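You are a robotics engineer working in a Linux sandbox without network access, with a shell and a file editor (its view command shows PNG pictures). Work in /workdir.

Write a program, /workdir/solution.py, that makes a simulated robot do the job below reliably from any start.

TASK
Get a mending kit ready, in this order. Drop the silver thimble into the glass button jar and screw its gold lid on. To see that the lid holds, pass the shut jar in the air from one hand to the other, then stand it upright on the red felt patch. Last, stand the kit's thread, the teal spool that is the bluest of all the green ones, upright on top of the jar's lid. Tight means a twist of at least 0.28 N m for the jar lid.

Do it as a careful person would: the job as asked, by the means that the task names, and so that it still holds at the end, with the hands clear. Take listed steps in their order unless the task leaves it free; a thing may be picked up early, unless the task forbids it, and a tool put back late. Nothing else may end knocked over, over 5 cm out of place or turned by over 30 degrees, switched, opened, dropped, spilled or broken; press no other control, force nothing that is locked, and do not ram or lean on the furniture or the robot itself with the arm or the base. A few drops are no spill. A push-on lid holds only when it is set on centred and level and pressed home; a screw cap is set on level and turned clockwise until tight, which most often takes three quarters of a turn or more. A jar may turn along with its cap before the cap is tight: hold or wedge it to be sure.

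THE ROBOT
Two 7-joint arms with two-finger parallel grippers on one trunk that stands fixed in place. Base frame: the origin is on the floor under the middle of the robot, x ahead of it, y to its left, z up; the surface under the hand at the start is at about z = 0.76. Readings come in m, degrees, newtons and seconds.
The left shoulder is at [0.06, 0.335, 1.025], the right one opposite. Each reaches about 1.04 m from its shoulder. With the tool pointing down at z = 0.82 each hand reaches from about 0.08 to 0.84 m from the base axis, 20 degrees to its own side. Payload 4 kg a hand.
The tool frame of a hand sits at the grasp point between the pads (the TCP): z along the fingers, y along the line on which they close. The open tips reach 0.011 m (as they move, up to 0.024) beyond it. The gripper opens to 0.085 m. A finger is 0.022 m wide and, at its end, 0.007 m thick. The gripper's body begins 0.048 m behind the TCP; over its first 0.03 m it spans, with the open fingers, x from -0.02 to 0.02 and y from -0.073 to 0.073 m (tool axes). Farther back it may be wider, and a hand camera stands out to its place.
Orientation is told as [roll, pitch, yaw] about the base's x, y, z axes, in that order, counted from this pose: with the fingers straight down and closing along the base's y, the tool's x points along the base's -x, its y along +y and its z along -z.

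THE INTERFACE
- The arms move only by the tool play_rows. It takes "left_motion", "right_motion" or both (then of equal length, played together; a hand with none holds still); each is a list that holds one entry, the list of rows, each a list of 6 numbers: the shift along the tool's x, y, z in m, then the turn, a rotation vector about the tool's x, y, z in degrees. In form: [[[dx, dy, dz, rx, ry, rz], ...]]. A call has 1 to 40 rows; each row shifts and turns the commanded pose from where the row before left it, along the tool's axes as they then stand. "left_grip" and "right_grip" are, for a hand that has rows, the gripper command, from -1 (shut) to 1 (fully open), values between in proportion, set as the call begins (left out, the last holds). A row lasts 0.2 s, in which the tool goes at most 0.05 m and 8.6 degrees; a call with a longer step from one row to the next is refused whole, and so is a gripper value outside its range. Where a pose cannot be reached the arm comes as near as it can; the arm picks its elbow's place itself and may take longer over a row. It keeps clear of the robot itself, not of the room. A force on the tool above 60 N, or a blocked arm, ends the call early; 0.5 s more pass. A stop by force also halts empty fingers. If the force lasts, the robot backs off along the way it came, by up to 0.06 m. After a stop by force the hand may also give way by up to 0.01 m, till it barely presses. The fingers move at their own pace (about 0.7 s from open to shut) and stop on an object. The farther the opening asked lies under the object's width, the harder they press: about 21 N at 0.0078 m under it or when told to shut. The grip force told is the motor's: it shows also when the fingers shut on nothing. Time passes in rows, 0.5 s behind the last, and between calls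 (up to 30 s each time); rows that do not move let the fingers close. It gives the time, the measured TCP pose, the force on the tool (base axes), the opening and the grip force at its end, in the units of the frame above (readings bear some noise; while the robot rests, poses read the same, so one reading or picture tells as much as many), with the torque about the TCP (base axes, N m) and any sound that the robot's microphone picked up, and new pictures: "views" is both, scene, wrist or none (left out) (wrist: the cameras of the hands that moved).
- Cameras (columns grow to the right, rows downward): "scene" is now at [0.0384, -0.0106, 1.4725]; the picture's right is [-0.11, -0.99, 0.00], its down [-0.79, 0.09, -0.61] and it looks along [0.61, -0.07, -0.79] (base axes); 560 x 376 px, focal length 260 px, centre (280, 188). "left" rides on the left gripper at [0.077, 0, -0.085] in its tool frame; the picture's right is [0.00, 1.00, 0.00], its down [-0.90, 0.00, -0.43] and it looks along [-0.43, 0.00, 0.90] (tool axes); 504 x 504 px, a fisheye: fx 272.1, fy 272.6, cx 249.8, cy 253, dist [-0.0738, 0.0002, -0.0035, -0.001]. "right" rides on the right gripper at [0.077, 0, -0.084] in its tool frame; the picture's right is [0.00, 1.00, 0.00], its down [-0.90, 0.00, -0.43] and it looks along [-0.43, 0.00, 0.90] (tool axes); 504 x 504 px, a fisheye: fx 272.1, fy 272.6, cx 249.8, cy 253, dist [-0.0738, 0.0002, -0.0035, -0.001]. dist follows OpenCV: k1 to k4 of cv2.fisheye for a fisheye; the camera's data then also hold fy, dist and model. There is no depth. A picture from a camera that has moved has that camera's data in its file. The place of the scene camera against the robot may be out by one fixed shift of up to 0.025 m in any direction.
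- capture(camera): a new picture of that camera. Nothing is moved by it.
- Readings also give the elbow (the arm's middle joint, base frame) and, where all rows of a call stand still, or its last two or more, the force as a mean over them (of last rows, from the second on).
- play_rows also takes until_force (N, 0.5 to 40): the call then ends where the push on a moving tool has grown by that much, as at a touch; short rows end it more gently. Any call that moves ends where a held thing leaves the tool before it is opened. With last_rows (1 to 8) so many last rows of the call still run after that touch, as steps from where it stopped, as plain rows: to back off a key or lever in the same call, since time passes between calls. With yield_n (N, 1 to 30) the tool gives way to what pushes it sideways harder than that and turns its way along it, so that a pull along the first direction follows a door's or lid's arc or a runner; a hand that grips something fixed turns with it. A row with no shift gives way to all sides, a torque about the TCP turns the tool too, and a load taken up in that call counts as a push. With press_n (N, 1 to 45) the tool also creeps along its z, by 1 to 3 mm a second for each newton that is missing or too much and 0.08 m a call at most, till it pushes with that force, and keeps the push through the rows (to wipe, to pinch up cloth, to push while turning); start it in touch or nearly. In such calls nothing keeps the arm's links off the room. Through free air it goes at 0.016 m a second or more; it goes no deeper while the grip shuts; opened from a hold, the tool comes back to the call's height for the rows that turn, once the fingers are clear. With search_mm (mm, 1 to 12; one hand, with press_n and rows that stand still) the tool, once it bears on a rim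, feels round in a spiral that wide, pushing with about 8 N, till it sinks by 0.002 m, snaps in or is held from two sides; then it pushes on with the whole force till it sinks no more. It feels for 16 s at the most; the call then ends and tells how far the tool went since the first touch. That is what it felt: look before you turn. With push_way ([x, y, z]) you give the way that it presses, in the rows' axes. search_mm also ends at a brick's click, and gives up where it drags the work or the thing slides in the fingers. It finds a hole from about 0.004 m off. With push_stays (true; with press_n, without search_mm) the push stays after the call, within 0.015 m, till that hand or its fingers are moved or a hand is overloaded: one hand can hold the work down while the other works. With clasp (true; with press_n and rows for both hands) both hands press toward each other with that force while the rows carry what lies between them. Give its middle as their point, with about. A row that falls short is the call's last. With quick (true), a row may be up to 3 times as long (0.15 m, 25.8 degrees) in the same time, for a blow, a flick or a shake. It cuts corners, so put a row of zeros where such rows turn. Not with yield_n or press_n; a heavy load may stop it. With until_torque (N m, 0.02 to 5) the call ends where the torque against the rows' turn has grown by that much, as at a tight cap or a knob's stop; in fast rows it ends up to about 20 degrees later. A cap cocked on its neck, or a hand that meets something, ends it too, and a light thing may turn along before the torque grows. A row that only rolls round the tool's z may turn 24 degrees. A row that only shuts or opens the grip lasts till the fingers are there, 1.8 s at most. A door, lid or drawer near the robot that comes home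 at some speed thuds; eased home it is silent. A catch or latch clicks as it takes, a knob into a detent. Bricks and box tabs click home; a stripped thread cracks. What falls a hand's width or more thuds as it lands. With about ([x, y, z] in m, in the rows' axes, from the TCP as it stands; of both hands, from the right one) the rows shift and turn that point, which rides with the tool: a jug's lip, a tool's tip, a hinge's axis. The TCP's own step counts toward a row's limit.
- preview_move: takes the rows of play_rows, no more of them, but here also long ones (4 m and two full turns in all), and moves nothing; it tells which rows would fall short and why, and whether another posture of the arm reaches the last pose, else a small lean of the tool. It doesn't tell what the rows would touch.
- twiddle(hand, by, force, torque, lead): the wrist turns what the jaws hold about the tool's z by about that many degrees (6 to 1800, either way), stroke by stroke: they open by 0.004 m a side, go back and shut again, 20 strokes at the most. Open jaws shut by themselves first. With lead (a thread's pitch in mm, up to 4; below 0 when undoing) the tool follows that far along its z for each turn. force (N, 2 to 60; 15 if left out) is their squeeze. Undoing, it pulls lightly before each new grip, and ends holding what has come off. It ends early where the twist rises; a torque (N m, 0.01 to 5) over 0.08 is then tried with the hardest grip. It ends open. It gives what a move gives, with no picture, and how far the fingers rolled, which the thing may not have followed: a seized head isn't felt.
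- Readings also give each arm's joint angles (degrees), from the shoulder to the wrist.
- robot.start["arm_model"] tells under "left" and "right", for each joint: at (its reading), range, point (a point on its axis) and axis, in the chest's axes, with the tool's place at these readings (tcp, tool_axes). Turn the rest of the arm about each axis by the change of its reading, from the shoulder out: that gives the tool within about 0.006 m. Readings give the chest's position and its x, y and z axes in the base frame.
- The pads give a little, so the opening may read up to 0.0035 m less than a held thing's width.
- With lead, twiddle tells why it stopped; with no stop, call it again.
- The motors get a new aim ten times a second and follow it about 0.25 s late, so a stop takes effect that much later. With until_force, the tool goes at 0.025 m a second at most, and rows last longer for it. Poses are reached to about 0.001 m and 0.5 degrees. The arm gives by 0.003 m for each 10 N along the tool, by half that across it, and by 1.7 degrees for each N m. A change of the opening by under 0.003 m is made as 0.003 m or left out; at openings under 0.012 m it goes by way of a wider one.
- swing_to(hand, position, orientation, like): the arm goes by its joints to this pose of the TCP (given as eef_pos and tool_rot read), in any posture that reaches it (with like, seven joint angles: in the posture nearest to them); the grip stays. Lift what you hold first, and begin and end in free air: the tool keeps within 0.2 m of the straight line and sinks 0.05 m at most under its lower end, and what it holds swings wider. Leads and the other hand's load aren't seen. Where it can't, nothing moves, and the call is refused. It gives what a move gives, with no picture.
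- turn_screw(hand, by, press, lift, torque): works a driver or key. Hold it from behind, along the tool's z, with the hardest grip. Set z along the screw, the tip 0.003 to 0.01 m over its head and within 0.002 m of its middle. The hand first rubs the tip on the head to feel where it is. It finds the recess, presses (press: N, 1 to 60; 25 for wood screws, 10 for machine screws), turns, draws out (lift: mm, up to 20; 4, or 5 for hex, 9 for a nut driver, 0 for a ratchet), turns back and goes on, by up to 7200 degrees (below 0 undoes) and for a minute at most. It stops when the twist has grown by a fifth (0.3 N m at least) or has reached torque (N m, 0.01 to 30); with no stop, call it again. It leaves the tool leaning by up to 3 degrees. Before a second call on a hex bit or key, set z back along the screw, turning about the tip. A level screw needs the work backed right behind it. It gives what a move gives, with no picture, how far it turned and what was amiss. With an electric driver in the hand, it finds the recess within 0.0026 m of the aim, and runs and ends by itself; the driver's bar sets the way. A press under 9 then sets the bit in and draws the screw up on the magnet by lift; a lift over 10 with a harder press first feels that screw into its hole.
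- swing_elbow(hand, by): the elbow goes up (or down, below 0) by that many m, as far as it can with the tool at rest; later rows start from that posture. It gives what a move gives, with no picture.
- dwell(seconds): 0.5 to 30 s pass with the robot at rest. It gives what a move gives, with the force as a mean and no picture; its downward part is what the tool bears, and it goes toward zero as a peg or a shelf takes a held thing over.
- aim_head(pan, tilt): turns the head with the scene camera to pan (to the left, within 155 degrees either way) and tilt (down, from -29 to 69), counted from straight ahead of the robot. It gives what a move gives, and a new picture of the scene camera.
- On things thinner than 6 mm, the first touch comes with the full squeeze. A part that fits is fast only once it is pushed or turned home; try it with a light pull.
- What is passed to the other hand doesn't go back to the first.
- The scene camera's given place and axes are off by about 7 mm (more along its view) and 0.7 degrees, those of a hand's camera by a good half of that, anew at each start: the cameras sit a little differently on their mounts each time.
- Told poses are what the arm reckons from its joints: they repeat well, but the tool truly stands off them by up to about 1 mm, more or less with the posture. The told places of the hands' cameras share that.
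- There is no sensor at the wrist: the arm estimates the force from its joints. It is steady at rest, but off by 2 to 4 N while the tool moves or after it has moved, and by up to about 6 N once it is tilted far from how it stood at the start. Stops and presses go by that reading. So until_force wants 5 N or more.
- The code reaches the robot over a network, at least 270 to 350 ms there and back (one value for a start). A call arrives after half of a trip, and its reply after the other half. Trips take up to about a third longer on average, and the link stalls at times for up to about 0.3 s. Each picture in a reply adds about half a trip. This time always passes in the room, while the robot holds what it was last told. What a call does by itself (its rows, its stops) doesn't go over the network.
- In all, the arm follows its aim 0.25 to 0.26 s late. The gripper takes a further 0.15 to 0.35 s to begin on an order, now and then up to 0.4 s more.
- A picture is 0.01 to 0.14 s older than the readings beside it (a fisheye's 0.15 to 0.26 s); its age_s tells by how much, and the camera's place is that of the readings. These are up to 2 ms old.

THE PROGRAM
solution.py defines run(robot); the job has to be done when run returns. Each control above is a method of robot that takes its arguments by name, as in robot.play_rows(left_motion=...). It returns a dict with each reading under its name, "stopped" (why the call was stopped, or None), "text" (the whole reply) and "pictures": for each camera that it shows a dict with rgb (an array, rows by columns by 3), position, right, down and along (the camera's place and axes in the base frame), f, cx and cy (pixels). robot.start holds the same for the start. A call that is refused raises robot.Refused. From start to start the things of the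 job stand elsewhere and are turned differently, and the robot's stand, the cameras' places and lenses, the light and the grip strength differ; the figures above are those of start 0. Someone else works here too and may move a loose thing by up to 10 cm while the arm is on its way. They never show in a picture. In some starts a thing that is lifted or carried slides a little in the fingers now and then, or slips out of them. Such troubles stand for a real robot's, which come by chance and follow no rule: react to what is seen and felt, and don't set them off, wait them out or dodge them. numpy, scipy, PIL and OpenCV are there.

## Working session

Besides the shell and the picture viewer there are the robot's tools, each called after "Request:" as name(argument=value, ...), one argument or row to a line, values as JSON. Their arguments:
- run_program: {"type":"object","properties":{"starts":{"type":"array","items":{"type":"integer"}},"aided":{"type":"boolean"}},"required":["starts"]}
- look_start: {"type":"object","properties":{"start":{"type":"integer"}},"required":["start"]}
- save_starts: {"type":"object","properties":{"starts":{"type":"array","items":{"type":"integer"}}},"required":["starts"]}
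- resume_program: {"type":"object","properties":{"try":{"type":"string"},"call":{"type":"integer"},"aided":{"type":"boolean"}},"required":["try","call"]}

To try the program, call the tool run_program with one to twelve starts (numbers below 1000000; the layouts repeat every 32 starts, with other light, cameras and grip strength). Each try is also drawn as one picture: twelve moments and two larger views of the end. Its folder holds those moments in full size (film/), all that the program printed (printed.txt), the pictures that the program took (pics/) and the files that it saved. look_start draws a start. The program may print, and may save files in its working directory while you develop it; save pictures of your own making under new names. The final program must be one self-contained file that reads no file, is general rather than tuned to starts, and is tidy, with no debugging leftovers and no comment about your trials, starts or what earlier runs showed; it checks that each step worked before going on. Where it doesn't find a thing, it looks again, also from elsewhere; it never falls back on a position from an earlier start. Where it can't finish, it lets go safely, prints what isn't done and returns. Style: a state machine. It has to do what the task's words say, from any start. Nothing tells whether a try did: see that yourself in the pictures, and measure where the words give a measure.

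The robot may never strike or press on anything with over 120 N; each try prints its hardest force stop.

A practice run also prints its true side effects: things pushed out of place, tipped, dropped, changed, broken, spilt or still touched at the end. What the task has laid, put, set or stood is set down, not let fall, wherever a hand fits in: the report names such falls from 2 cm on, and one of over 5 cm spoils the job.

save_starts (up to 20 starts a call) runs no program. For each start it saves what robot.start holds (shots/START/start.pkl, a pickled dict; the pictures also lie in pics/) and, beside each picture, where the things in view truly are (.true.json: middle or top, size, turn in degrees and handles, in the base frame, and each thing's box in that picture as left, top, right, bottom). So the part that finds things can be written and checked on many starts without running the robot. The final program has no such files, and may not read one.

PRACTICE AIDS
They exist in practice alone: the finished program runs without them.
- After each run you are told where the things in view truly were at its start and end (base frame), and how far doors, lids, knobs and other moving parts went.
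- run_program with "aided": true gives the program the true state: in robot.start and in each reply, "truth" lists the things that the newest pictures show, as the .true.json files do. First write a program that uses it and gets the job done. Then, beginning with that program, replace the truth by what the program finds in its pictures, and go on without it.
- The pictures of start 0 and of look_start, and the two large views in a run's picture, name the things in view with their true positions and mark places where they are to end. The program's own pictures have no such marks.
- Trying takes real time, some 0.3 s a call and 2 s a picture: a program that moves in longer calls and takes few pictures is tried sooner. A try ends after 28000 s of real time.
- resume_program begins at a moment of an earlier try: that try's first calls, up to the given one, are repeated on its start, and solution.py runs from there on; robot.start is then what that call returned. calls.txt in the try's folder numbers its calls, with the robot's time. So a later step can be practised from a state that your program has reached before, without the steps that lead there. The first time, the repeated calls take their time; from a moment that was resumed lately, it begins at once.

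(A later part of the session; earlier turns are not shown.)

```bash
cd /workdir && cat src/e_job.py
```

```text
@dataclass
class Grip:
    """A pose in which to shut the fingers, and the poses that lead to it."""
    arm: Arm
    point: np.ndarray
    aim: tuple
    room: float = 0.0  # the least gap between the hand and other things

    @property
    def near(self):
        return self.point - 0.08 * tool_axes(self.aim)[:, 2] + 0.015 * np.sin(np.radians(self.aim[1])) * UP

    @property
    def above(self):
        return at(self.near - 0.02 * tool_axes(self.aim)[:, 2], max(self.near[2] + 0.02, TABLE + 0.16))


def gap_to_jar(tcp, aim, opening, jar):
    """The least distance between the hand, taken as a few balls, and the standing jar."""
    balls = [(0, side * y, z, radius) for side in (-1, 1) for y, z, radius in
             ((opening / 2 + 0.006, 0.015, 0.012), (opening / 2 + 0.008, -0.01, 0.012), (0.055, -0.045, 0.02), (0.055, -0.08, 0.02))]
    balls = np.array(balls + [(0, 0, z, 0.045) for z in (-0.1, -0.15, -0.2)] + [(0.08, 0, -0.1, 0.028)])
    centres = tcp + balls[:, :3] @ tool_axes(aim).T
    out = np.maximum(np.linalg.norm(centres[:, :2] - jar[:2], axis=1) - JAR_RADIUS, 0)
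    return np.min(np.hypot(out, np.maximum(centres[:, 2] - TABLE - SHUT_HEIGHT, 0)) - balls[:, 3])


class State(Enum):
    SURVEY = "survey"
    PICK_THIMBLE = "pick_thimble"
    DROP_THIMBLE = "drop_thimble"
    CHECK_THIMBLE = "check_thimble"
    PICK_LID = "pick_lid"
    HOLD_JAR = "hold_jar"
    SEAT_LID = "seat_lid"
    SCREW_LID = "screw_lid"
    UNSCREW_LID = "unscrew_lid"
    PASS_JAR = "pass_jar"
    STAND_JAR = "stand_jar"
    CHECK_JAR = "check_jar"
    FETCH_SPOOL = "fetch_spool"
    TAKE_SPOOL = "take_spool"
    STAND_SPOOL = "stand_spool"
    CHECK_SPOOL = "check_spool"
    RECOVER = "recover"
    DONE = "done"


class Step(Enum):
    THIMBLE_IN = "thimble in the jar"
    LID_ON = "lid on the jar"
    LID_TIGHT = "lid tight"
    JAR_PASSED = "jar passed from hand to hand"
    JAR_PLACED = "jar on the patch"
    SPOOL_PLACED = "spool on the lid"


THIMBLE, JAR, LID, PATCH, SPOOL = "thimble", "jar", "lid", "patch", "spool"
WORK_AREA = Grid(0.26, 1.04, -0.55, 0.62, 0.002)
LOOKOUTS = ((0.5, -0.2, 0), (0.5, 0.0, 0), (0.5, 0.2, 0), (0.48, 0.4, 0), (0.66, -0.03, 45), (0.56, 0.16, 35))  # x, y, tilt
LID_DEPTH = 0.0165  # from the TCP to the middle of the held lid
SIDE_GRIP_Z = TABLE + 0.045


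class Job:
    def __init__(self, robot):
        self.rig = Rig(robot)
        self.left, self.right = self.rig.arms
        self.done = set()
        self.known = {}  # the latest sighting of each thing
        self.lost_at = {}  # where a thing was when it went missing
        self.mistaken = []  # (thing, place) where a close look did not bear a sighting out
        self.overview = None
        self.empty_jar = None
        self.turned = 0.0
        self.visits = Counter()

    def run(self):
        state = State.SURVEY
        try:
            while state is not State.DONE:
                self.visits[state] += 1
                if self.visits[state] > (14 if state is State.RECOVER else 8):
                    raise GiveUp(f"{state.value} was tried too often")
                try:
                    state = getattr(self, state.value)()
                except (Trouble, ValueError, cv2.error) as trouble:
                    print(f"{state.value}: {trouble}")
                    if isinstance(trouble, Slip):
                        self.lose(trouble.thing, trouble.place)
                    state = State.RECOVER
            print("The mending kit is ready.")
        except GiveUp as reason:
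            self.let_go()
            print(f"Stopped: {reason}. Not done: " + ", ".join(step.value for step in Step if step not in self.done))

    # Finding things

    def find(self, thing, view, grid):
        if thing == JAR and Step.LID_ON in self.done:
            return list(find_shut_jar(view, grid, PATCH_TOP if Step.JAR_PASSED in self.done else TABLE))
        finder = {THIMBLE: find_thimble, PATCH: find_patch, LID: find_lid, SPOOL: find_spool, JAR: find_open_jar}[thing]
        on_jar = {LID: SHUT_LID_Z + 0.006, SPOOL: PATCH_TOP + SHUT_HEIGHT}.get(thing)
        if on_jar and JAR in self.known and thing in self.lost_at and apart(self.place(JAR), view.origin) < 0.25:
            found = [seen for seen in finder(view, Grid.around(self.place(JAR), 0.06), on_jar)
                     if apart(seen.middle, self.place(JAR)) < LID_RADIUS]
            if found:
                return found
        return list(finder(view, grid))

    def lose(self, thing, place):
        self.known.pop(thing, None)
        self.lost_at[thing] = place

    def place(self, thing):
        if thing not in self.known:
            self.search(thing)
        return self.known[thing].middle

    def spot(self, thing, view):
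        """Find a thing in a close picture, first where it was and then farther round."""
        place = self.place(thing)
        for reach in (0.035, 0.16):
            found = [seen for seen in self.find(thing, view, Grid.around(place, reach + 0.07 * (thing != SPOOL)))
                     if apart(seen.middle, place) < reach and seen.support > (0.65 if thing == THIMBLE else 0.4)]
            if found:
                return max(found, key=lambda seen: seen.support)
        return None

    def agree(self, thing, sightings, least=0.75):
        """Note the place that the most and best sightings agree on; tell whether there is one."""
        def weight(seen):
            doubts = sum(name == thing and apart(seen.middle, place) < 0.025 for name, place in self.mistaken)
            return 0.5 ** doubts * sum(other.support ** 3 for other in sightings if apart(other.middle, seen.middle) < 0.03)

        best = max(sightings, key=lambda seen: weight(seen) - 0.01 * np.linalg.norm(seen.middle - seen.view.origin), default=None)
        if best is None or weight(best) < least:
            return False
        self.known[thing] = best
        return True

    def look_with_head(self):
        self.overview = View(self.rig.call("aim_head", pan=0, tilt=50)["pictures"]["scene"])
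        return self.overview

    def search(self, thing):
        """Look over the table with the head, then with the hands from one place after another."""
        hands = [arm for arm in reversed(self.rig.arms) if not arm.holds(JAR)]
        for arm in hands:
            arm.park()
        sightings = self.find(thing, self.look_with_head(), WORK_AREA)
        hint = self.lost_at.get(thing, max(sightings, key=lambda seen: seen.support).middle if sightings else (0.5, 0.0))
        for x, y, tilt in sorted(LOOKOUTS, key=lambda lookout: apart((lookout[0] + lookout[2] / 250, lookout[1]), hint)):
            arm, point = self.left if y > 0.05 else self.right, np.array([x, y, TABLE + 0.26])
            if arm in hands:
                arm.travel(point, (0.7 * arm.radial(point), tilt))
                sightings += self.find(thing, arm.look(), WORK_AREA)
                arm.park()
                if self.agree(thing, sightings):
                    return
        if not self.agree(thing, sightings, 0.25):
            raise GiveUp(f"the {thing} is nowhere to be seen")

    def close_in(self, thing, go_and_look):
        """Look from close by, and follow the thing until it is seen where the hand expects it."""
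        for _ in range(6):
            place = self.place(thing)
            seen = self.spot(thing, go_and_look(self.known[thing]))
            if seen is None:
                self.mistaken.append((thing, place))
                self.lose(thing, place)
                continue
            self.known[thing] = seen
            if np.linalg.norm(seen.middle - place) < 0.02:
                return seen
        raise Trouble(f"the {thing} was not seen where it was expected")

    def free_spot(self, near):
        """A bare place in the middle of the table that both hands reach."""
        grid = Grid(0.3, 0.8, -0.36, 0.3, 0.004)
        room = clearance_map(self.overview, grid)
        for thing in (JAR, PATCH):
            place = self.place(thing)
            room = np.minimum(room, np.hypot(grid.x - place[0], grid.y - place[1]) - 0.06)
        score = np.minimum(room, 0.1) - 0.15 * np.hypot(grid.x - near[0], grid.y - near[1])
        for arm in self.rig.arms:
            score[np.hypot(grid.x - arm.shoulder[0], grid.y - arm.shoulder[1]) > 0.655] = -1
        score[grid.x < 0.45] = -1
        return next(grid.peaks(score, -1))

    # Gripping from above

    def make_way(self, arm):
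        other = self.right if arm is self.left else self.left
        if not other.holds(JAR):
            other.park()

    def plan_grip(self, arm, seen, depth, width, opening, sides=None, prefer=None):
        """The most upright pose within reach that keeps clear of the jar and of the thing's neighbours."""
        radial = arm.radial(seen.middle)
        sides = radial + np.arange(-105, 106, 15) if sides is None else [nearest_turn(side, radial) for side in sides]
        jar = self.place(JAR)
        floor = TABLE if seen.middle[2] < TABLE + JAR_HEIGHT / 2 else seen.middle[2] - 0.02
        grid = Grid.around(seen.middle, 0.1)
        clear = clearance_map(seen.view, grid, seen.body) if floor == TABLE and seen.view else None
        reach = np.linspace(width / 2 + 0.007, opening / 2 + 0.012, 3)
        pads = np.array([(x, side * y, depth) for x in (-0.008, 0.008) for y in reach for side in (-1, 1)])
        best = None
        for aim in ((side, tilt) for side in sides if abs(side - radial) < 150 for tilt in range(0, 63, 3)):
            axes = tool_axes(aim)
            point = seen.middle - depth * axes[:, 2]
            lowest = point[2] + tip_reach(width) * axes[2, 2] - 0.011 * axes[2, 0]
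            grip = Grip(arm, point + max(floor + 0.003 - lowest, 0) * UP, aim, 0.03)
            if not (arm.reaches(grip.point, aim) and arm.reaches(grip.above, aim)):
                continue
            if floor == TABLE:
                grip.room = min(grip.room, *(gap_to_jar(point, aim, wide, jar) for point, wide in
                                             ((grip.point, opening), (grip.near, FULL_OPEN))))
            if clear is not None:
                grip.room = min(grip.room, float(grid.read(clear, grip.point + pads @ axes.T).min()) * 2)
            cost = aim[1] + 0.05 * abs(aim[0] - (radial if prefer is None else prefer)) - 2500 * min(grip.room, 0.018)
            if best is None or cost < best[0]:
                best = cost, grip
        return best[1] if best else None

    def hover(self, grip):
        if grip is None:
            raise GiveUp("the thing to pick up is out of reach")
        arm = grip.arm
        self.make_way(arm)
        if np.linalg.norm(arm.tcp - grip.near) > 0.025 or np.abs(arm.aim - grip.aim).max() > 4:
            arm.travel(grip.above, grip.aim, height=grip.above[2], opening=FULL_OPEN)
        arm.go((grip.near, grip.aim))
        return arm

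    def reach_in(self, grip, opening, seen):
        """Bring the open fingers round the thing, unless a last look shows that it has gone."""
        arm = self.hover(grip)
        arm.go((grip.point - 0.04 * arm.axes[:, 2], grip.aim), step=0.012, opening=opening)
        if not seen.still_in(arm.look()):
            arm.go((grip.near, None), opening=FULL_OPEN)
            return False
        if arm.feel(grip.point, 12, step=0.005):
            raise Trouble(f"the {arm.side} hand met something on its way in")
        return True

    # States

    def survey(self):
        def look_from_above(seen):
            self.left.travel(at(seen.middle, TABLE + 0.2) - 0.03 * heading(0), (0, 0))
            return self.left.look()

        views = []
        for arm in self.rig.arms:
            arm.park()
        for arm in self.rig.arms:
            views += [arm.look(), View(self.rig.robot.start["pictures"][arm.side], arm.mount)]
        views.append(self.look_with_head())
        for thing in (JAR, THIMBLE, LID, PATCH):
            self.agree(thing, [seen for view in views for seen in self.find(thing, view, WORK_AREA)])
        self.close_in(PATCH, look_from_above)
        return State.PICK_THIMBLE

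    def pick_thimble(self):
        def plan(seen):
            arm = min(self.rig.arms, key=lambda arm: max(apart(place, arm.shoulder) for place in (seen.middle, self.place(JAR))))
            sides = [bearing(seen.axis), bearing(-seen.axis)] if seen.lying else None
            return (self.plan_grip(arm, seen, 0.016, 2 * THIMBLE_RADIUS, 0.045, sides)
                    or self.plan_grip(arm, seen, 0.016, 2 * THIMBLE_RADIUS, 0.045))

        seen = self.close_in(THIMBLE, lambda seen: self.hover(plan(seen)).look())
        grip = plan(seen)
        if not self.reach_in(grip, 0.045, seen):
            return State.PICK_THIMBLE
        grip.arm.take(THIMBLE, seen.middle, 2 * THIMBLE_RADIUS, 0)
        grip.arm.go((grip.near, None), (grip.above, None), step=0.02)
        return State.DROP_THIMBLE

    def look_into_jar(self, arm, seen):
        aims = [(arm.radial(seen.middle), tilt) for tilt in range(0, 60, 5)]
        aim = next((aim for aim in aims if arm.reaches(at(seen.middle, TABLE + 0.15), aim)), aims[-1])
        self.make_way(arm)
        arm.travel(at(seen.middle - tool_axes(aim) @ arm.CAMERA, TABLE + 0.165), aim)
        return arm.look()

    def drop_thimble(self):
        arm = next(arm for arm in self.rig.arms if arm.holds(THIMBLE))
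        jar = self.close_in(JAR, lambda seen: self.look_into_jar(arm, seen))
        self.empty_jar = arm, jar_contents(jar.view, jar.middle)
        point = at(jar.middle, TABLE + JAR_HEIGHT + 0.013 + 0.0002 * arm.aim[1]) - arm.axes @ arm.load.middle
        arm.go((point + 0.02 * UP, None), (point, None), step=0.015)
        if not jar.still_in(arm.look()):
            self.empty_jar = None
            return State.DROP_THIMBLE
        arm.release(0.032)
        return State.CHECK_THIMBLE

    def check_thimble(self):
        (arm, before), self.empty_jar = self.empty_jar, None
        jar = self.close_in(JAR, lambda seen: self.look_into_jar(arm, seen))
        after = jar_contents(jar.view, jar.middle)
        change = np.abs(after * np.median(before / (after + 0.01)) - before).max(axis=1)
        if (change > 0.15).sum() < 50:
            print("check_thimble: the thimble is not in the jar")
            return State.PICK_THIMBLE
        self.done.add(Step.THIMBLE_IN)
        return State.PICK_LID

    def wait_aside(self):
        jar = self.place(JAR)
        self.right.travel(np.array([0.5, min(-0.3, jar[1] - 0.17), TABLE + 0.165]), (-30, self.right.load.upright), step=0.025)

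    def pick_lid(self):
        def plan(seen):
            return self.plan_grip(self.right, seen, LID_DEPTH, 2 * LID_RADIUS, FULL_OPEN, prefer=-30)

        seen = self.close_in(LID, lambda seen: self.hover(plan(seen)).look())
        grip = plan(seen)
        if not self.reach_in(grip, FULL_OPEN, seen):
            return State.PICK_LID
        self.right.take(LID, seen.middle, 2 * LID_RADIUS, grip.aim[1])
        self.right.go((grip.near, None), step=0.02)
        self.wait_aside()
        return State.HOLD_JAR

    def side_pose(self, jar):
        return at(jar, SIDE_GRIP_Z), (self.left.level_heading(jar, 0.37), SIDE_TILT)

    def look_from_side(self, seen):
        point, aim = self.side_pose(seen.middle)
        if self.right.holds(LID) and apart(self.right.tcp, point) < 0.15:
            self.wait_aside()
        self.left.turn_sideways()
        self.left.travel(point - 0.09 * tool_axes(aim)[:, 2] + 0.02 * UP, aim, height=TABLE + 0.19, opening=FULL_OPEN)
        return self.left.look()

    def hold_jar(self):
        left, before = self.left, self.place(JAR)
        jar = self.close_in(JAR, self.look_from_side)
        if apart(jar.middle, before) < 0.008:  # the look from above tells the distance better
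            jar.middle[:2] = (jar.middle[:2] + 2 * before[:2]) / 3
        point, aim = self.side_pose(jar.middle)
        left.go((point - 0.048 * tool_axes(aim)[:, 2], aim), step=0.012)
        if not jar.still_in(left.look(), within=0.007):
            left.withdraw(0.045)
            return State.HOLD_JAR
        left.go((point, aim), step=0.012)
        left.take(JAR, jar.middle, 2 * JAR_RADIUS, SIDE_TILT)
        if Step.JAR_PASSED in self.done:
            return State.STAND_JAR
        if apart(jar.middle, self.right.shoulder) > 0.66:
            self.set_jar_down(self.free_spot(jar.middle), TABLE)
        if Step.LID_TIGHT in self.done:
            return State.PASS_JAR
        return State.SCREW_LID if Step.LID_ON in self.done else State.SEAT_LID

    def set_jar_down(self, xy, floor):
        left = self.left
        point, aim = left.pose_for(at(xy, floor + JAR_HEIGHT / 2), self.side_pose(at(xy, floor))[1][0])
        above = point + 0.016 * UP
        left.go((at(left.tcp, above[2]), None), (above, aim), step=0.018, turn=4)
        self.known[JAR].middle = at(xy, TABLE + JAR_HEIGHT / 2)
        left.lower_until_borne(floor + JAR_HEIGHT / 2)

    def stroke_range(self):
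        """The right hand's headings between which its fingers keep clear of the left hand's camera."""
        side = self.left.aim[0]
        return side + 45, max(side - 45, self.right.radial(self.place(JAR)) - 155)

    def seat_lid(self):
        right, side = self.right, self.stroke_range()[0]
        right.travel(at(self.place(JAR), TABLE + 0.17) - 0.035 * heading(side), (side, right.load.upright), step=0.025)
        view = right.look()
        right.measure_load(view, view.gold, lid_shape)
        jar = self.spot(JAR, view)
        if jar is not None and apart(jar.middle, self.left.load_middle) < 0.012:
            self.known[JAR] = jar
        rim = TABLE + JAR_HEIGHT + LID_HEIGHT / 2
        point, aim = right.pose_for(at(self.place(JAR), rim + 0.008), side)
        right.go((point + 0.015 * UP, aim), (point, aim), step=0.02, exact=True)
        for _ in range(2):
            if not right.feel(right.tcp + (rim - 0.02 - right.load_middle[2]) * UP, 6, step=0.003):
                raise Trouble("the lid met no jar")
            if right.load_middle[2] < rim + 0.003:
                break
        if right.load_middle[2] > rim - 0.0045:
            right.play([[0] * 6] * 3, press_n=8, search_mm=6, push_way=(-right.axes[2]).tolist())
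        if right.load_middle[2] > rim - 0.0045:
            raise Trouble("the lid did not sink onto the neck")
        self.known[JAR].middle = (self.place(JAR) + at(right.load_middle, self.place(JAR)[2])) / 2
        self.done.add(Step.LID_ON)
        self.turned = 0.0
        right.release(0.068)
        return State.SCREW_LID

    def regrip_lid(self, side):
        right, point = self.right, at(self.place(JAR), SHUT_LID_Z + LID_DEPTH - 0.001)
        if np.linalg.norm(right.tcp - point) > 0.02:
            right.travel(point + 0.03 * UP, (side, 0), opening=0.068)
        right.go((point, (side, 0)), exact=True)
        right.take(LID, at(point, SHUT_LID_Z), 2 * LID_RADIUS, 0)

    def turn_lid(self, start, angle, step, **options):
        """One stroke, clockwise for a positive angle. Tell whether the twist stopped it, and the twist let go of."""
        right = self.right
        self.regrip_lid(start)
        stopped = right.play([[0, 0, 0, 0, 0, np.sign(angle) * step]] * int(abs(angle) / step), **options)
        self.turned += start - right.aim[0]
        loaded = right.read("wrist_torque")[2]
        right.release(0.068)
        return "torque" in (stopped or ""), loaded - right.read("wrist_torque")[2]

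    def screw_lid(self):
        """Long strokes until the lid is snug, then short ones, each with its twist measured at rest."""
        high, low = self.stroke_range()
        stopped, twist = False, 0.0
        for _ in range(30):
            before = twist
            if stopped or twist > TIGHT / 2:
                stopped, twist = self.turn_lid(min(high, max(self.right.aim[0], low + 12)), 7.5, 1.5)
            else:
                stopped, twist = self.turn_lid(high, high - low, 5, press_n=4, until_torque=TIGHT)
            if twist > 1.6 * TIGHT or min(twist, before) > TIGHT:
                if self.turned < 180:
                    break
                print(f"The lid is tight at {twist:.2f} N m.")
                self.done.add(Step.LID_TIGHT)
                return State.PASS_JAR
            if self.turned > 540:
                break
        print(f"screw_lid: the lid does not run true after {self.turned:.0f} degrees")
        return State.UNSCREW_LID

    def unscrew_lid(self):
        high, low = self.stroke_range()
        for _ in range(int(np.clip(self.turned + 30, 0, 330) / (high - low)) + 1):
            self.turn_lid(low, low - high, 5)
        self.regrip_lid(high)
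        if self.right.feel(self.right.tcp + 0.03 * UP, 8):
            raise Trouble("the lid does not come off")
        self.done.discard(Step.LID_ON)
        return State.SEAT_LID

    def pass_jar(self):
        left, right = self.rig.arms
        left.release(FULL_OPEN)
        left.withdraw()
        point, aim = self.side_pose(self.place(JAR))
        self.regrip_lid(aim[0] + 10)
        right.load.thing = JAR
        right.go((right.tcp + 0.055 * UP, None), step=0.012)
        jar = right.load_middle + (TABLE + JAR_HEIGHT / 2 - SHUT_LID_Z) * UP
        point = point + (jar[2] - TABLE - JAR_HEIGHT / 2) * UP
        left.go((point - 0.06 * tool_axes(aim)[:, 2], aim), (point, aim), step=0.015)
        left.take(JAR, jar, 2 * JAR_RADIUS, SIDE_TILT)
        right.release(0.075)
        right.withdraw()
        right.park()
        self.done.add(Step.JAR_PASSED)
        return State.STAND_JAR

    def stand_jar(self):
        self.set_jar_down(self.place(PATCH), PATCH_TOP)
        self.left.release(FULL_OPEN)
        self.left.withdraw()
        return State.CHECK_JAR

    def jar_is_on_patch(self, margin):
        offset, along = at(self.place(JAR) - self.place(PATCH), 0), self.known[PATCH].axis
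        return abs(offset @ along) < 0.012 + margin and abs(offset @ np.cross(UP, along)) < margin

    def check_jar(self):
        self.left.go((self.left.tcp + 0.06 * UP, None))
        view = self.left.look()
        jar, patch = self.spot(JAR, view), self.spot(PATCH, view)
        for thing, seen in ((JAR, jar), (PATCH, patch)):
            if seen is None:
                self.lose(thing, self.place(thing))
            else:
                self.known[thing] = seen
        if not self.jar_is_on_patch(0.006 if self.visits[State.CHECK_JAR] == 1 else 0.012):
            print("check_jar: the jar is not in the middle of the patch")
            return State.HOLD_JAR
        self.done.add(Step.JAR_PLACED)
        return State.FETCH_SPOOL

    def plan_spool(self, seen):
        """A grip on the spool and its kind: the left hand's round the waist if there is room, else one to fetch it with."""
        along = [bearing(seen.axis), bearing(-seen.axis)] if seen.lying else None
        waist = [self.plan_grip(arm, seen, 0.0095 if seen.lying else 0.016, 2 * SPOOL_RADIUS, 0.062, along, prefer=80)
                 for arm in self.rig.arms]
        if waist[0] and waist[0].room > 0.008 and waist[0].aim[1] <= 45:
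            return waist[0], "direct"
        ends = [self.plan_grip(arm, seen, 0.01, SPOOL_LENGTH, FULL_OPEN, np.add(along, 90)) for arm in self.rig.arms if seen.lying]
        for kind, grips in (("ends", ends), ("waist", waist)):
            if any(grips):
                return min(filter(None, grips), key=lambda grip: grip.aim[1]), kind
        return None, None

    def fetch_spool(self):
        self.left.turn_down()
        seen = self.close_in(SPOOL, lambda seen: self.hover(self.plan_spool(seen)[0]).look())
        grip, kind = self.plan_spool(seen)
        if kind == "direct":
            return State.TAKE_SPOOL
        by_ends = kind == "ends"
        if by_ends:
            grip.point = grip.point + 0.004 * tool_axes(grip.aim)[:, 0]
        if not self.reach_in(grip, FULL_OPEN if by_ends else 0.062, seen):
            return State.FETCH_SPOOL
        arm = grip.arm
        arm.take(SPOOL, seen.middle, SPOOL_LENGTH if by_ends else 2 * SPOOL_RADIUS, 0 if by_ends else grip.aim[1])
        axis = arm.axes.T @ seen.axis
        arm.go((grip.point + 0.05 * UP - 0.03 * arm.axes[:, 2], None), (grip.above, None), step=0.018)
        middle = at(self.free_spot((0.53, -0.08)), TABLE + (SPOOL_RADIUS if seen.lying else SPOOL_LENGTH / 2))
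        point, aim = arm.pose_for(middle, -10 if by_ends else arm.radial(middle) - arm.sign * 70)
        arm.travel(point + 0.015 * UP, aim, step=0.022)
        arm.lower_until_borne(middle[2])
        self.known[SPOOL] = replace(seen, middle=middle, axis=arm.axes @ axis, view=None)
        arm.release(arm.width + 0.02)
        arm.withdraw()
        return State.FETCH_SPOOL

    def take_spool(self):
        seen = self.known[SPOOL]
        grip = self.plan_spool(seen)[0]
        if not self.reach_in(grip, 0.062, seen):
            return State.FETCH_SPOOL
        self.left.take(SPOOL, seen.middle, 2 * SPOOL_RADIUS, grip.aim[1] - 90 * seen.lying)
        self.left.go((grip.near, None), (grip.above, None), step=0.02)
        return State.STAND_SPOOL

    def stand_spool(self):
        left = self.left

        def look_at_lid(seen):
            side = left.level_heading(seen.middle, 0.41) + 180
            left.travel(at(seen.middle, TABLE + 0.2) - 0.03 * heading(side), (side, 0), step=0.025)
            return left.look()

        jar = self.close_in(JAR, look_at_lid)
        if not self.jar_is_on_patch(0.018):
            self.done.discard(Step.JAR_PLACED)
            raise Trouble("the jar has left the middle of the patch")
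        left.measure_load(jar.view, jar.view.green, spool_shape)
        middle = at(jar.middle, PATCH_TOP + SHUT_HEIGHT + SPOOL_LENGTH / 2)
        side = left.aim[0]
        left.go(left.pose_for(middle + 0.035 * UP, side), step=0.02, turn=6)
        view = left.look()
        left.measure_load(view, view.green, spool_shape)
        left.go(left.pose_for(middle + 0.012 * UP, side), step=0.015)
        left.lower_until_borne(middle[2])
        self.known[SPOOL] = replace(self.known[SPOOL], middle=middle, axis=UP, view=None)
        left.release(0.06)
        left.withdraw()
        return State.CHECK_SPOOL

    def check_spool(self):
        stands = self.known[SPOOL].still_in(self.left.look(), within=0.01)
        self.left.park()
        if not stands:
            self.lose(SPOOL, self.place(SPOOL))
            print("check_spool: the spool does not stand in the middle of the lid")
            return State.FETCH_SPOOL
        self.done.add(Step.SPOOL_PLACED)
        return State.DONE

    def clear_hand(self, arm):
        """Open a hand that holds nothing and bring it out of the work."""
        arm.release(min(arm.width + (0.03 if arm.sideways else 0.016), FULL_OPEN))
        if arm.tcp[2] < TABLE + 0.19:
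            arm.withdraw()
        arm.park()

    def put_jar_down(self, arm):
        arm.feel(arm.tcp - 0.1 * UP, 6)
        self.known[JAR].middle = at(arm.load_middle, TABLE + JAR_HEIGHT / 2)
        arm.load = None

    def recover(self):
        left, right = self.rig.arms
        self.rig.call("dwell", seconds=2)
        if left.holds(JAR) and right.holds(LID) and Step.LID_ON not in self.done:
            self.wait_aside()
            return State.SEAT_LID
        if right.holds(LID) and Step.LID_ON in self.done:
            right.load = None
        for arm in (right, left):
            if arm.holds(JAR):
                self.put_jar_down(arm)
            if arm.load is None:
                self.clear_hand(arm)
        if Step.THIMBLE_IN not in self.done:
            if left.load or right.load:
                return State.DROP_THIMBLE
            return State.CHECK_THIMBLE if self.empty_jar else State.PICK_THIMBLE if self.overview else State.SURVEY
        if Step.LID_ON not in self.done:
            return State.HOLD_JAR if right.load else State.PICK_LID
        self.let_go()
        return State.FETCH_SPOOL if Step.JAR_PLACED in self.done else State.HOLD_JAR

    def let_go(self):
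        """Set down whatever the hands hold and bring them clear."""
        for arm in self.rig.arms:
            try:
                if arm.holds(JAR):
                    self.put_jar_down(arm)
                elif arm.load:
                    xy = self.free_spot(arm.tcp)
                    arm.travel(at(xy, TABLE + 0.07), (arm.radial(at(xy, 0)), 0), step=0.022)
                    arm.feel(at(xy, TABLE + 0.015), 6)
                    if arm.load.thing in self.known:
                        self.known[arm.load.thing].middle[:2] = xy
                elif np.linalg.norm(arm.tcp - arm.home) < 0.01:
                    continue
                self.clear_hand(arm)
            except (Trouble, GiveUp) as trouble:
                print(f"letting go: {trouble}")


def run(robot):
    Job(robot).run()
```

```bash
cd /workdir && cat ex4.py && cat build.sh && cat sub.py && cat dev.py && cat summ.py && cat sh.sh && ls runs/015* | head -30
```

```text
import os as _os
# (state, n-th loaded move in it, fraction of its rows) at which the harness opens the fingers
_SCN=[('tumble',),('miss',),('seat_lid',1,-2),('seat_lid',1,-4),('unscrew',),('stand_jar',1,0.5),
      ('fetch_spool',1,0.4),('stand_spool',1,-3),('stand_spool',2,0.6),('fetch_spool',2,0.3),('stand_spool',1,0.4),('seat_lid',2,0.3)]
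def _SETUP(job,spy):
    scn=None
    try:
        _os.makedirs('/tmp/scn',exist_ok=True)
        for i in range(100):
            try: _os.close(_os.open(f'/tmp/scn/{i}',_os.O_CREAT|_os.O_EXCL));scn=_SCN[i%len(_SCN)];break
            except FileExistsError: pass
    except OSError: pass
    scn=scn or _SCN[int(spy.start['pictures']['scene']['rgb'].sum())%len(_SCN)]
    print('SCENARIO',scn,_os.getcwd())
    st=dict(n=0,done=False)
    def drop(arm,rows):
        spy.play_rows(**{arm.side+'_motion':[[[float(v) for v in r] for r in rows]],arm.side+'_grip':float(min(2*(arm.width+0.016)/FULL_OPEN-1,1))})
        Arm.play(arm,[[0]*6],0)
        if arm.load:
            t,arm.load=arm.load.thing,None
            raise Slip(t,arm.tcp)
    for arm in job.rig.arms:
        def play(rows,opening=None,arm=arm,**o):
            if not st['done'] and arm.load and np.abs(rows).sum()>0.01:
                if scn[0]=='tumble' and spy.state=='drop_thimble':
                    st['done']=True;Arm.play(arm,[[0,0,0,0,-7,0]]*10);drop(arm,[[0]*6])
                if scn[0]==spy.state and not o:
                    st['n']+=1
                    if st['n']==scn[1]:
                        st['done']=True;k=max(1,int(len(rows)*scn[2]) if scn[2]>0 else len(rows)+scn[2]);Arm.play(arm,rows[:k]);drop(arm,[[0]*6])
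            return Arm.play(arm,rows,opening,**o)
        arm.play=play
        def release(opening,arm=arm):
            if scn[0]=='miss' and not st['done'] and arm.holds(THIMBLE):
                st['done']=True;Arm.play(arm,[[0,0.028,0,0,0,0]]*2)
            Arm.release(arm,opening)
        arm.release=release
    f=job.screw_lid
    def screw():
        r=f()
        if scn[0]=='unscrew' and not st['done']: st['done']=True;job.done.discard(Step.LID_TIGHT);return State.UNSCREW_LID
        return r
    job.screw_lid=screw
#!/bin/sh
# build.sh final | dev [extra.py]
cd /workdir
cat src/[a-z]_*.py > solution.py
if [ "$1" = dev ]; then cat harness.py $2 >> solution.py; fi
python3 -m py_compile solution.py && wc -l solution.py
def sub(p,pairs):
    s=open(p).read()
    for a,b in pairs:
        assert s.count(a)==1,(p,a,s.count(a))
        s=s.replace(a,b)
    open(p,'w').write(s)
def between(p,a,b):
    s=open(p).read();i=s.index(a);return s[i:s.index(b,i)]
import glob,sys
src=''.join(open(f).read() for f in sorted(glob.glob('/workdir/src/[a-z]_*.py')))
exec(compile(src,'all','exec'),globals())
from data import loadpic,run as runlog,RUNS
from mos import mos
np.set_printoptions(precision=2,suppress=True,linewidth=200)
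def draw(view,parts,im=None,k=3,col=(0,255,255)):
    parts=np.asarray(parts);parts=parts if parts.ndim==3 else parts[None]
    if im is None: im=cv2.resize(view.raw[...,::-1].astype(np.uint8),None,fx=k,fy=k,interpolation=cv2.INTER_CUBIC)
    s,e,t=outline(view,parts,80);P=parts.reshape(-1,3);uv=view.project(P[s]+t[:,None]*(P[e]-P[s]))
    for u in uv: cv2.circle(im,tuple(np.round((u+.5)*k-.5).astype(int).tolist()),1,col,-1)
    return im
import sys,re,glob
pat=re.compile(sys.argv[2] if len(sys.argv)>2 else r'^(!!|   (still|turn_lid|spot|measure))')
for d in sorted(glob.glob('runs/'+sys.argv[1]+'*'),key=lambda d:(d[:8],int(d.split('start')[1]))):
    print('--',d[5:])
    print('\n'.join(l[:200] for l in open(d+'/out.txt').read().split('\n') if pat.search(l)))
#!/bin/sh
# sh.sh RUN from to : calls of a run, shortened
awk -v a=$2 -v b=$3 '/^[0-9]+ /{n=$1} n>=a&&n<=b' runs/$1/out.txt | sed 's/; the commanded pose.*//; s/ Tz[-0-9.]*//; s/play_ //; s/ F\[[^]]*\]//; s/{.\(left\|right\)_grip[^}]*}//' | if [ -z "$4" ]; then sed 's/ q\[[^]]*\]//'; else cat; fi | cut -c1-${5:-210}
runs/015_start33:
calls.txt
film
film.png
log.json
out.txt
pics
printed.txt
solution.py

runs/015_start34:
calls.txt
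film
film.png
log.json
out.txt
pics
printed.txt
solution.py

runs/015_start35:
calls.txt
film
film.png
log.json
out.txt
pics
printed.txt
solution.py
```

```bash
cd /workdir && cat harness.py && cat data.py && cat mos.py && for s in 36 38 44 34; do echo "--- $s"; cat runs/015_start$s/printed.txt | grep -v '^[0-9]' | cut -c1-200 | tail -14; done
```

```text
# ---- development harness (not part of the final program) ----
import json as _json, traceback as _tb
class _Spy:
    def __init__(s, robot):
        s._r=robot;s.start=robot.start;s.Refused=robot.Refused;s.n=0;s.out=[];s.log=[];s.T={};s.job=None;s.state='';s.note(robot.start)
    def note(s,r):
        seen=set()
        for t in r.get('truth',[]):
            n=t['name']
            if n not in('button jar','jar lid','thimble','felt patch','thread spool') or n in seen: continue
            if (n=='thread spool' and (t['size'][0]!=0.035 or t['centre'][0]>1.03)) or (n=='felt patch' and t['size'][0]>0.0745 and t['centre'][0]>0.64) or (n=='felt patch' and n in s.T and t['size']!=s.T[n]['size']): continue
            seen.add(n);o=s.T.get(n)
            if o and (np.linalg.norm(np.array(o['centre'])-t['centre'])>0.0015 or abs(o['tilt']-t['tilt'])>2 or abs(o['yaw']-t['yaw'])>1): s.out.append(f"      ~{n} {t['centre']} y{t['yaw']} t{t['tilt']}")
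            s.T[n]=t
    def __getattr__(s,name):
        def f(**k):
            s.n+=1
            try: r=getattr(s._r,name)(**k)
            except s.Refused as e: s.out.append(f'{s.n} REFUSED {name} {e}');raise
            side=k.get('hand') or k.get('camera') or ('left' if 'left_motion' in k else 'right')
            if name=='capture':
                a=s.job.left if side=='left' else s.job.right;p=r['pictures'][side]
                s.log.append(dict(tag=s.state,call=s.n,cam=side,position=p['position'].tolist(),tcp=a.tcp.tolist(),R=a.axes.tolist(),w=a.width,mount=a.mount.tolist(),truth={k:dict(v) for k,v in s.T.items()}))
                s.out.append(f'{s.n} LOOK {side}')
            else:
                extra=[l[:150] for l in r['text'].split('\n') if not l.startswith(('left_','right_','chest','head','time','left joints','right joints','truth'))]
                opt={a:b for a,b in k.items() if 'motion' not in a and a not in('like','position','orientation','hand')}
                g=lambda x:r.get(side+'_'+x)
                s.out.append(f"{s.n} {side[0]} {name[:5]} t{r.get('time_s')} {g('eef_pos')} q{np.round(g('joint angles')).astype(int).tolist()} F{g('wrist_force')} Tz{g('wrist_torque')[2]} w{g('grip_width')} {g('finger_force')} {opt or ''} {extra or ''}")
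            s.note(r);return r
        return f
_NAMES={THIMBLE:'thimble',JAR:'button jar',LID:'jar lid',PATCH:'felt patch',SPOOL:'thread spool'}
def _wrap(job,spy,name,show):
    f=getattr(job,name)
    def g(*a,**k):
        if show is None: spy.state=name;spy.out.append('== '+name)
        r=f(*a,**k)
        if show: spy.out.append('   '+name+' '+show(r,*a))
        return r
    setattr(job,name,g)
def run(robot):
    spy=_Spy(robot);job=spy.job=Job(spy)
    def sight(r,thing,*a):
        if r is None: return thing+' NONE'
        t=spy.T.get(_NAMES[thing])
        return f"{thing} {np.round(r.middle,4)} ax{bearing(r.axis):.0f}{'L' if r.lying else ''} s{r.support:.2f}"+(f" err{np.round((r.middle-t['centre'])*1e3,1)}" if t else '')
    for st in State:
        if st is not State.DONE: _wrap(job,spy,st.value,None)
    _wrap(job,spy,'spot',sight)
    _wrap(job,spy,'agree',lambda r,thing,ss,*a:f"{r} {sight(job.known.get(thing),thing)} of {[(np.round(x.middle[:2],2).tolist(),round(float(x.support),2)) for x in ss][:9]}")
    _wrap(job,spy,'turn_lid',lambda r,*a:f"{r} turned {job.turned:.0f}")
    _wrap(job,spy,'reach_in',lambda r,g,*a:f"{np.round(g.aim)} room {g.room:.3f}")
    for a in job.rig.arms: _wrap(a,spy,'measure_load',lambda r,*x,a=a:f"{np.round(a.load.middle*1e3,1)} {a.load.upright:.1f}"+(f" true {np.round(a.axes.T@(spy.T[_NAMES[a.load.thing]]['centre']-a.tcp)*1e3,1)}" if spy.T else ''))
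    global print,DEBUG
    DEBUG=lambda t:spy.out.append('   '+t)
    _p=print
    def print(*a): _p('#',spy.n,*a);spy.out.append('!! '+' '.join(map(str,a)))
    try:
        if '_SETUP' in globals(): _SETUP(job,spy)
        job.run()
    except Exception: _p(_tb.format_exc())
    finally:
        print=_p
        open('out.txt','w').write('\n'.join(spy.out));_json.dump(spy.log,open('log.json','w'))
import json,glob,cv2,numpy as np,os
def loadpic(f):
    j=json.load(open(f[:-4]+'.json'))
    p={k:(np.array(v) if isinstance(v,list) else v) for k,v in j.items()}
    p['rgb']=cv2.imread(f)[...,::-1].copy();return p
def run(d):
    log=json.load(open(d+'/log.json'));fs=[f for f in sorted(glob.glob(d+'/pics/*.png')) if not os.path.basename(f).startswith('000')]
    out=[];i=0
    for e in log:
        while i<len(fs) and not fs[i].endswith(e['cam']+'.png'): i+=1
        if i>=len(fs): break
        e['file']=fs[i];i+=1;out.append(e)
    return out
RUNS=sorted(glob.glob('runs/010_*')+glob.glob('runs/011_*'))
import sys,cv2,numpy as np,glob
def mos(files,out='v/a.png',cols=4,size=None):
    ims=[]
    for f in files:
        im=cv2.imread(f) if isinstance(f,str) else f
        if size: im=cv2.resize(im,None,fx=size/im.shape[1],fy=size/im.shape[1],interpolation=cv2.INTER_AREA)
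        im=im.copy()
        if isinstance(f,str): cv2.putText(im,f.split('/')[-1][:-4],(4,14),0,0.5,(0,255,255),1)
        ims.append(im)
    H=max(i.shape[0] for i in ims);W=max(i.shape[1] for i in ims)
    ims=[cv2.copyMakeBorder(i,0,H-i.shape[0],0,W-i.shape[1],0) for i in ims]
    while len(ims)%cols: ims.append(np.zeros_like(ims[0]))
    cv2.imwrite(out,np.vstack([np.hstack(ims[i:i+cols]) for i in range(0,len(ims),cols)]))
if __name__=='__main__':
    d=sys.argv[1];cols=int(sys.argv[2]);size=int(sys.argv[3])
    mos([f for n in sys.argv[4:] for f in sorted(glob.glob(f'{d}/pics/{int(n):03d}_*.png'))],cols=cols,size=size or None)
--- 36
# 0 SCENARIO ('seat_lid', 2, 0.3) /workdir/runs/015_start36
# 56 seat_lid: the lid slipped out of the fingers
# 96 seat_lid: the lid did not sink onto the neck
# 106 seat_lid: the lid did not sink onto the neck
# 115 seat_lid: the lid did not sink onto the neck
# 123 seat_lid: the lid did not sink onto the neck
# 131 seat_lid: the lid did not sink onto the neck
# 139 seat_lid: the lid did not sink onto the neck
# 148 seat_lid: the lid did not sink onto the neck
# 162 Stopped: seat_lid was tried too often. Not done: lid on the jar, lid tight, jar passed from hand to hand, jar on the patch, spool on the lid
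--- 38
# 0 SCENARIO ('seat_lid', 1, -2) /workdir/runs/015_start38
# 45 seat_lid: the lid slipped out of the fingers
# 83 seat_lid: the lid did not sink onto the neck
# 91 seat_lid: the lid did not sink onto the neck
# 99 seat_lid: the lid did not sink onto the neck
# 107 seat_lid: the lid did not sink onto the neck
# 117 seat_lid: the lid did not sink onto the neck
# 127 seat_lid: the lid did not sink onto the neck
# 137 seat_lid: the lid did not sink onto the neck
# 145 letting go: swing_to was refused: it found no way there; nothing moved
# 146 letting go: the right arm was stopped in row 25 (left hand): the arm was blocked (hand on the other arm); the commanded pose is now the measured one
# 146 Stopped: seat_lid was tried too often. Not done: lid on the jar, lid tight, jar passed from hand to hand, jar on the patch, spool on the lid
--- 44
# 29 recover: the right arm fell 0.085 m short
# 32 recover: the right arm fell 0.085 m short
# 35 recover: the right arm fell 0.085 m short
# 38 recover: the right arm fell 0.085 m short
# 41 recover: the right arm fell 0.084 m short
# 44 recover: the right arm fell 0.085 m short
# 47 recover: the right arm fell 0.085 m short
# 50 recover: the right arm fell 0.085 m short
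# 53 recover: the right arm fell 0.084 m short
# 56 recover: the right arm fell 0.084 m short
# 59 recover: the right arm fell 0.085 m short
# 62 recover: the right arm fell 0.085 m short
# 64 letting go: the right arm fell 0.083 m short
# 64 Stopped: recover was tried too often. Not done: thimble in the jar, lid on the jar, lid tight, jar passed from hand to hand, jar on the patch, spool on the lid
--- 34
# 0 SCENARIO ('fetch_spool', 1, 0.4) /workdir/runs/015_start34
# 70 The lid is tight at 0.50 N m.
# 106 fetch_spool: the spool slipped out of the fingers
# 115 Stopped: the thing to pick up is out of reach. Not done: spool on the lid
```

```bash
cd /workdir && ./sh.sh 015_start44 14 33 q 260; echo; ./sh.sh 015_start36 54 100 "" 170
```

```text
14 LOOK right
   still_in [-0.5 -0.4] 0.88
15 r t40.5 [0.3894, -0.1023, 0.7863] q[28, 36, -9, 114, 11, 30, -10] w0.0451 0.1 {'until_force': 12} 
   reach_in [35.  0.] room 0.030
16 r t42.7 [0.3895, -0.1021, 0.7868] q[28, 36, -10, 114, 11, 30, -9] w0.0184 37.2  
17 r t45.1 [0.3891, -0.1025, 0.9206] q[24, 21, -14, 106, 6, 53, -5] w0.0184 36.8  
      ~thimble [0.388, -0.104, 0.905] y40.0 t1
== drop_thimble
18 r t47.7 [0.3884, -0.1023, 0.9201] q[34, 59, -1, 56, 1, 117, 0] w0.0184 36.9  ['right hand out of reach, approached as far as the arm can: row 8 (row 8: joint 6 at its end (1 is at the shoulder); short by 0.0 m and 3.0 degrees)']
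      ~thimble [0.378, -0.11, 0.912] y42.0 t53
19 r t49.2 [0.3883, -0.102, 0.9202] q[34, 59, -1, 56, 1, 117, 0] w0.034 0.1  ['heard: thud']
      ~thimble [0.402, -0.079, 0.769] y-161.0 t99
20 r t50.8 [0.3883, -0.102, 0.9202] q[34, 59, -1, 56, 1, 117, 0] w0.0 29.1  
      ~thimble [0.396, -0.085, 0.768] y-159.0 t96
!! drop_thimble: the thimble slipped out of the fingers
== recover
21 r dwell t53.7 [0.3883, -0.102, 0.9202] q[34, 59, -1, 56, 1, 117, 0] w0.0 29.1 {'seconds': 2} 
22 r t55.3 [0.3883, -0.102, 0.9202] q[34, 59, -1, 56, 1, 117, 0] w0.0161 0.1  
23 r t56.5 [0.3895, -0.1019, 0.9202] q[36, 59, 2, 56, 0, 117, 2] w0.0161 0.0  ['right hand out of reach, approached as far as the arm can: row 1 (row 1: joint 6 at its end (1 is at the shoulder); short by 0.016 m and 0.0 degrees)']
!! recover: the right arm fell 0.084 m short
== recover
24 r dwell t59.4 [0.3895, -0.102, 0.9202] q[36, 59, 2, 56, 0, 117, 2] w0.0161 0.1 {'seconds': 2} 
25 r t60.9 [0.3895, -0.102, 0.9202] q[36, 59, 2, 56, 0, 117, 2] w0.0319 0.0  
26 r t62.0 [0.3895, -0.1021, 0.9214] q[35, 59, 0, 56, 1, 118, 0] w0.0319 0.1  ['right hand out of reach, approached as far as the arm can: row 1 (row 1: joint 6 at its end (1 is at the shoulder); short by 0.016 m and 0.0 degrees)']
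!! recover: the right arm fell 0.084 m short
== recover
27 r dwell t64.9 [0.3894, -0.102, 0.9213] q[35, 59, 0, 56, 1, 118, 0] w0.0319 0.0 {'seconds': 2} 
28 r t66.5 [0.3894, -0.102, 0.9213] q[35, 59, 0, 56, 1, 118, 0] w0.048 0.1  
29 r t67.6 [0.39, -0.102, 0.9212] q[35, 59, 0, 56, 1, 118, 0] w0.048 0.1  ['right hand out of reach, approached as far as the arm can: row 1 (row 1: joint 6 at its end (1 is at the shoulder); short by 0.016 m and 0.0 degrees)']
!! recover: the right arm fell 0.085 m short
== recover
30 r dwell t70.5 [0.39, -0.1019, 0.9215] q[35, 59, 0, 56, 1, 118, 0] w0.048 0.1 {'seconds': 2} 
31 r t72.2 [0.39, -0.1019, 0.9215] q[35, 59, 0, 56, 1, 118, 0] w0.064 0.0  
32 r t73.3 [0.39, -0.1019, 0.9215] q[35, 59, 0, 56, 1, 118, 0] w0.064 0.1  ['right hand out of reach, approached as far as the arm can: row 1 (row 1: joint 6 at its end (1 is at the shoulder); short by 0.016 m and 0.0 degrees)']
!! recover: the right arm fell 0.085 m short
== recover
33 r dwell t76.1 [0.39, -0.1019, 0.9215] q[35, 59, 0, 56, 1, 118, 0] w0.064 0.0 {'seconds': 2} 

54 r t123.0 [0.6087, -0.0307, 0.9221] w0.0536 27.3  
      ~jar lid [0.608, -0.031, 0.905] y-42.0 t0
55 r t124.6 [0.6084, -0.0308, 0.9216] w0.0695 0.0  
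      ~jar lid [0.607, -0.039, 0.846] y-57.0 t64
56 r t126.7 [0.6083, -0.0307, 0.9217] w0.0 22.3  
!! seat_lid: the lid slipped out of the fingers
== recover
57 r dwell t129.6 [0.6083, -0.0307, 0.9216] w0.0 22.4 {'seconds': 2} 
58 r t131.1 [0.6083, -0.0307, 0.9216] w0.016 0.0  
59 r t133.0 [0.6082, -0.0304, 1.0067] w0.016 0.1  
60 r t136.5 [0.4901, -0.4205, 1.0317] w0.0851 0.1  
61 l t138.0 [0.6313, -0.0259, 0.8047] w0.0629 27.7 {'until_force': 6} ["stopped in row 3 (left hand): the force on the tool changed by as much as was asked
62 l t139.4 [0.6313, -0.0259, 0.8047] w0.0851 0.0  
      ~jar lid [0.604, -0.043, 0.843] y-56.0 t67
63 l t141.4 [0.5609, 0.0186, 0.824] w0.0851 0.0  
      ~jar lid [0.578, 0.023, 0.768] y141.0 t180
64 l t144.9 [0.55, 0.1203, 1.0197] w0.0851 0.1  
65 l swing t153.8 [0.4702, 0.1999, 1.0802] w0.0851 0.2  
66 l t156.8 [0.4887, 0.4186, 1.0292] w0.0851 0.0  
== pick_lid
67 r aim_h t158.2 [0.4903, -0.4198, 1.0319] w0.0851 0.1 {'pan': 0, 'tilt': 50} 
68 r t162.0 [0.4999, 0.0004, 1.0197] w0.0851 0.0  
69 LOOK right
70 r t166.4 [0.4897, -0.4208, 1.0293] w0.0851 0.2  
   agree True lid [0.5783 0.0245 0.7675] ax0 s1.00 err[0.3 1.5 0.5] of [([0.59, 0.02], 1.0), ([0.58, 0.02], 1.0)]
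71 r t170.2 [0.5438, 0.0311, 0.9181] w0.0851 0.1  
72 r t171.6 [0.5498, 0.0297, 0.8677] w0.0851 0.0  
73 LOOK right
   spot lid [0.5802 0.0234 0.7675] ax0 s0.79 err[2.2 0.4 0.5]
74 r t174.3 [0.5478, 0.0392, 0.9191] w0.0851 0.0  
75 r t175.6 [0.553, 0.0358, 0.8667] w0.0851 0.0  
76 r t177.3 [0.5646, 0.0312, 0.8241] w0.0851 0.0  
77 LOOK right
   still_in [-0.7  0.4] 0.88
78 r t180.7 [0.5757, 0.0249, 0.7854] w0.0851 0.1 {'until_force': 12} 
   reach_in [-25.  18.] room 0.017
79 r t182.8 [0.5755, 0.0253, 0.7855] w0.0543 28.1  
80 r t184.7 [0.5532, 0.0371, 0.8667] w0.0543 27.4  
      ~jar lid [0.556, 0.035, 0.849] y141.0 t180
81 r t189.0 [0.4989, -0.3006, 0.9243] w0.0543 27.7  
      ~jar lid [0.502, -0.302, 0.906] y136.0 t180
== hold_jar
82 l t192.5 [0.4713, 0.2023, 1.0806] w0.0851 0.0  
83 l swing t201.4 [0.55, 0.1209, 1.0202] w0.0851 0.1  
84 l t205.1 [0.5572, 0.0197, 0.8446] w0.0851 0.0  
85 LOOK left
   spot jar [ 0.6308 -0.0263  0.809 ] ax0 s1.00 err[-0.2 -0.3  0. ]
86 l t207.6 [0.5914, -0.0007, 0.8166] w0.0851 0.1  
87 LOOK left
   still_in [-0.4 -0.9] 0.89
88 l t210.0 [0.6317, -0.0261, 0.8049] w0.0851 0.0  
89 l t212.2 [0.6314, -0.0261, 0.8042] w0.0629 27.6  
== seat_lid
90 r t215.8 [0.5961, -0.0329, 0.9301] w0.0543 27.5  
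      ~jar lid [0.599, -0.032, 0.912] y179.0 t179
91 LOOK right
   measure_load [-1.5  0.  18.9] 48.0 true [-3.   0.8 18.1]
   spot jar [ 0.6327 -0.0258  0.809 ] ax0 s0.72 err[1.7 0.2 0. ]
92 r t218.6 [0.6225, -0.0284, 0.8965] w0.0543 27.9  
      ~jar lid [0.634, -0.026, 0.883] y176.0 t150
93 r t219.6 [0.6213, -0.0277, 0.8946] w0.0543 27.5  
      ~jar lid [0.633, -0.025, 0.881] y176.0 t150
94 r t221.4 [0.6228, -0.0272, 0.8936] w0.0543 28.2 {'until_force': 6} ["stopped in row 4 (right hand): the force on the tool changed by as much as was asked (hand on the 
      ~jar lid [0.634, -0.024, 0.88] y176.0 t150
95 r t223.3 [0.6232, -0.0267, 0.8896] w0.0543 27.7 {'until_force': 6} ["stopped in row 5 (right hand): the force on the tool changed by as much as was asked (hand on the 
      ~button jar [0.63, -0.025, 0.81] y66.0 t1
      ~jar lid [0.635, -0.024, 0.876] y176.0 t150
96 r t240.7 [0.6294, -0.0215, 0.8846] w0.0543 28.3 {'press_n': 8, 'search_mm': 6, 'push_way': [-0.7489557207890022, 0.009251620609521269, 0.6625554586700828]} ['the right
      ~jar lid [0.641, -0.018, 0.871] y180.0 t159
!! seat_lid: the lid did not sink onto the neck
== recover
97 r dwell t243.6 [0.6294, -0.0204, 0.8843] w0.0543 27.6 {'seconds': 2} 
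      ~jar lid [0.641, -0.017, 0.871] y-180.0 t162
98 r t247.5 [0.5002, -0.2985, 0.9224] w0.0543 27.3  
      ~button jar [0.631, -0.026, 0.809] y66.0 t1
      ~jar lid [0.51, -0.304, 0.909] y136.0 t163
99 r t248.6 [0.4996, -0.3001, 0.9244] w0.0543 27.2  
      ~jar lid [0.51, -0.306, 0.911] y135.0 t163
== seat_lid
100 r t252.1 [0.5992, -0.033, 0.9318] w0.0543 27.8  
      ~jar lid [0.611, -0.031, 0.918] y178.0 t162
```

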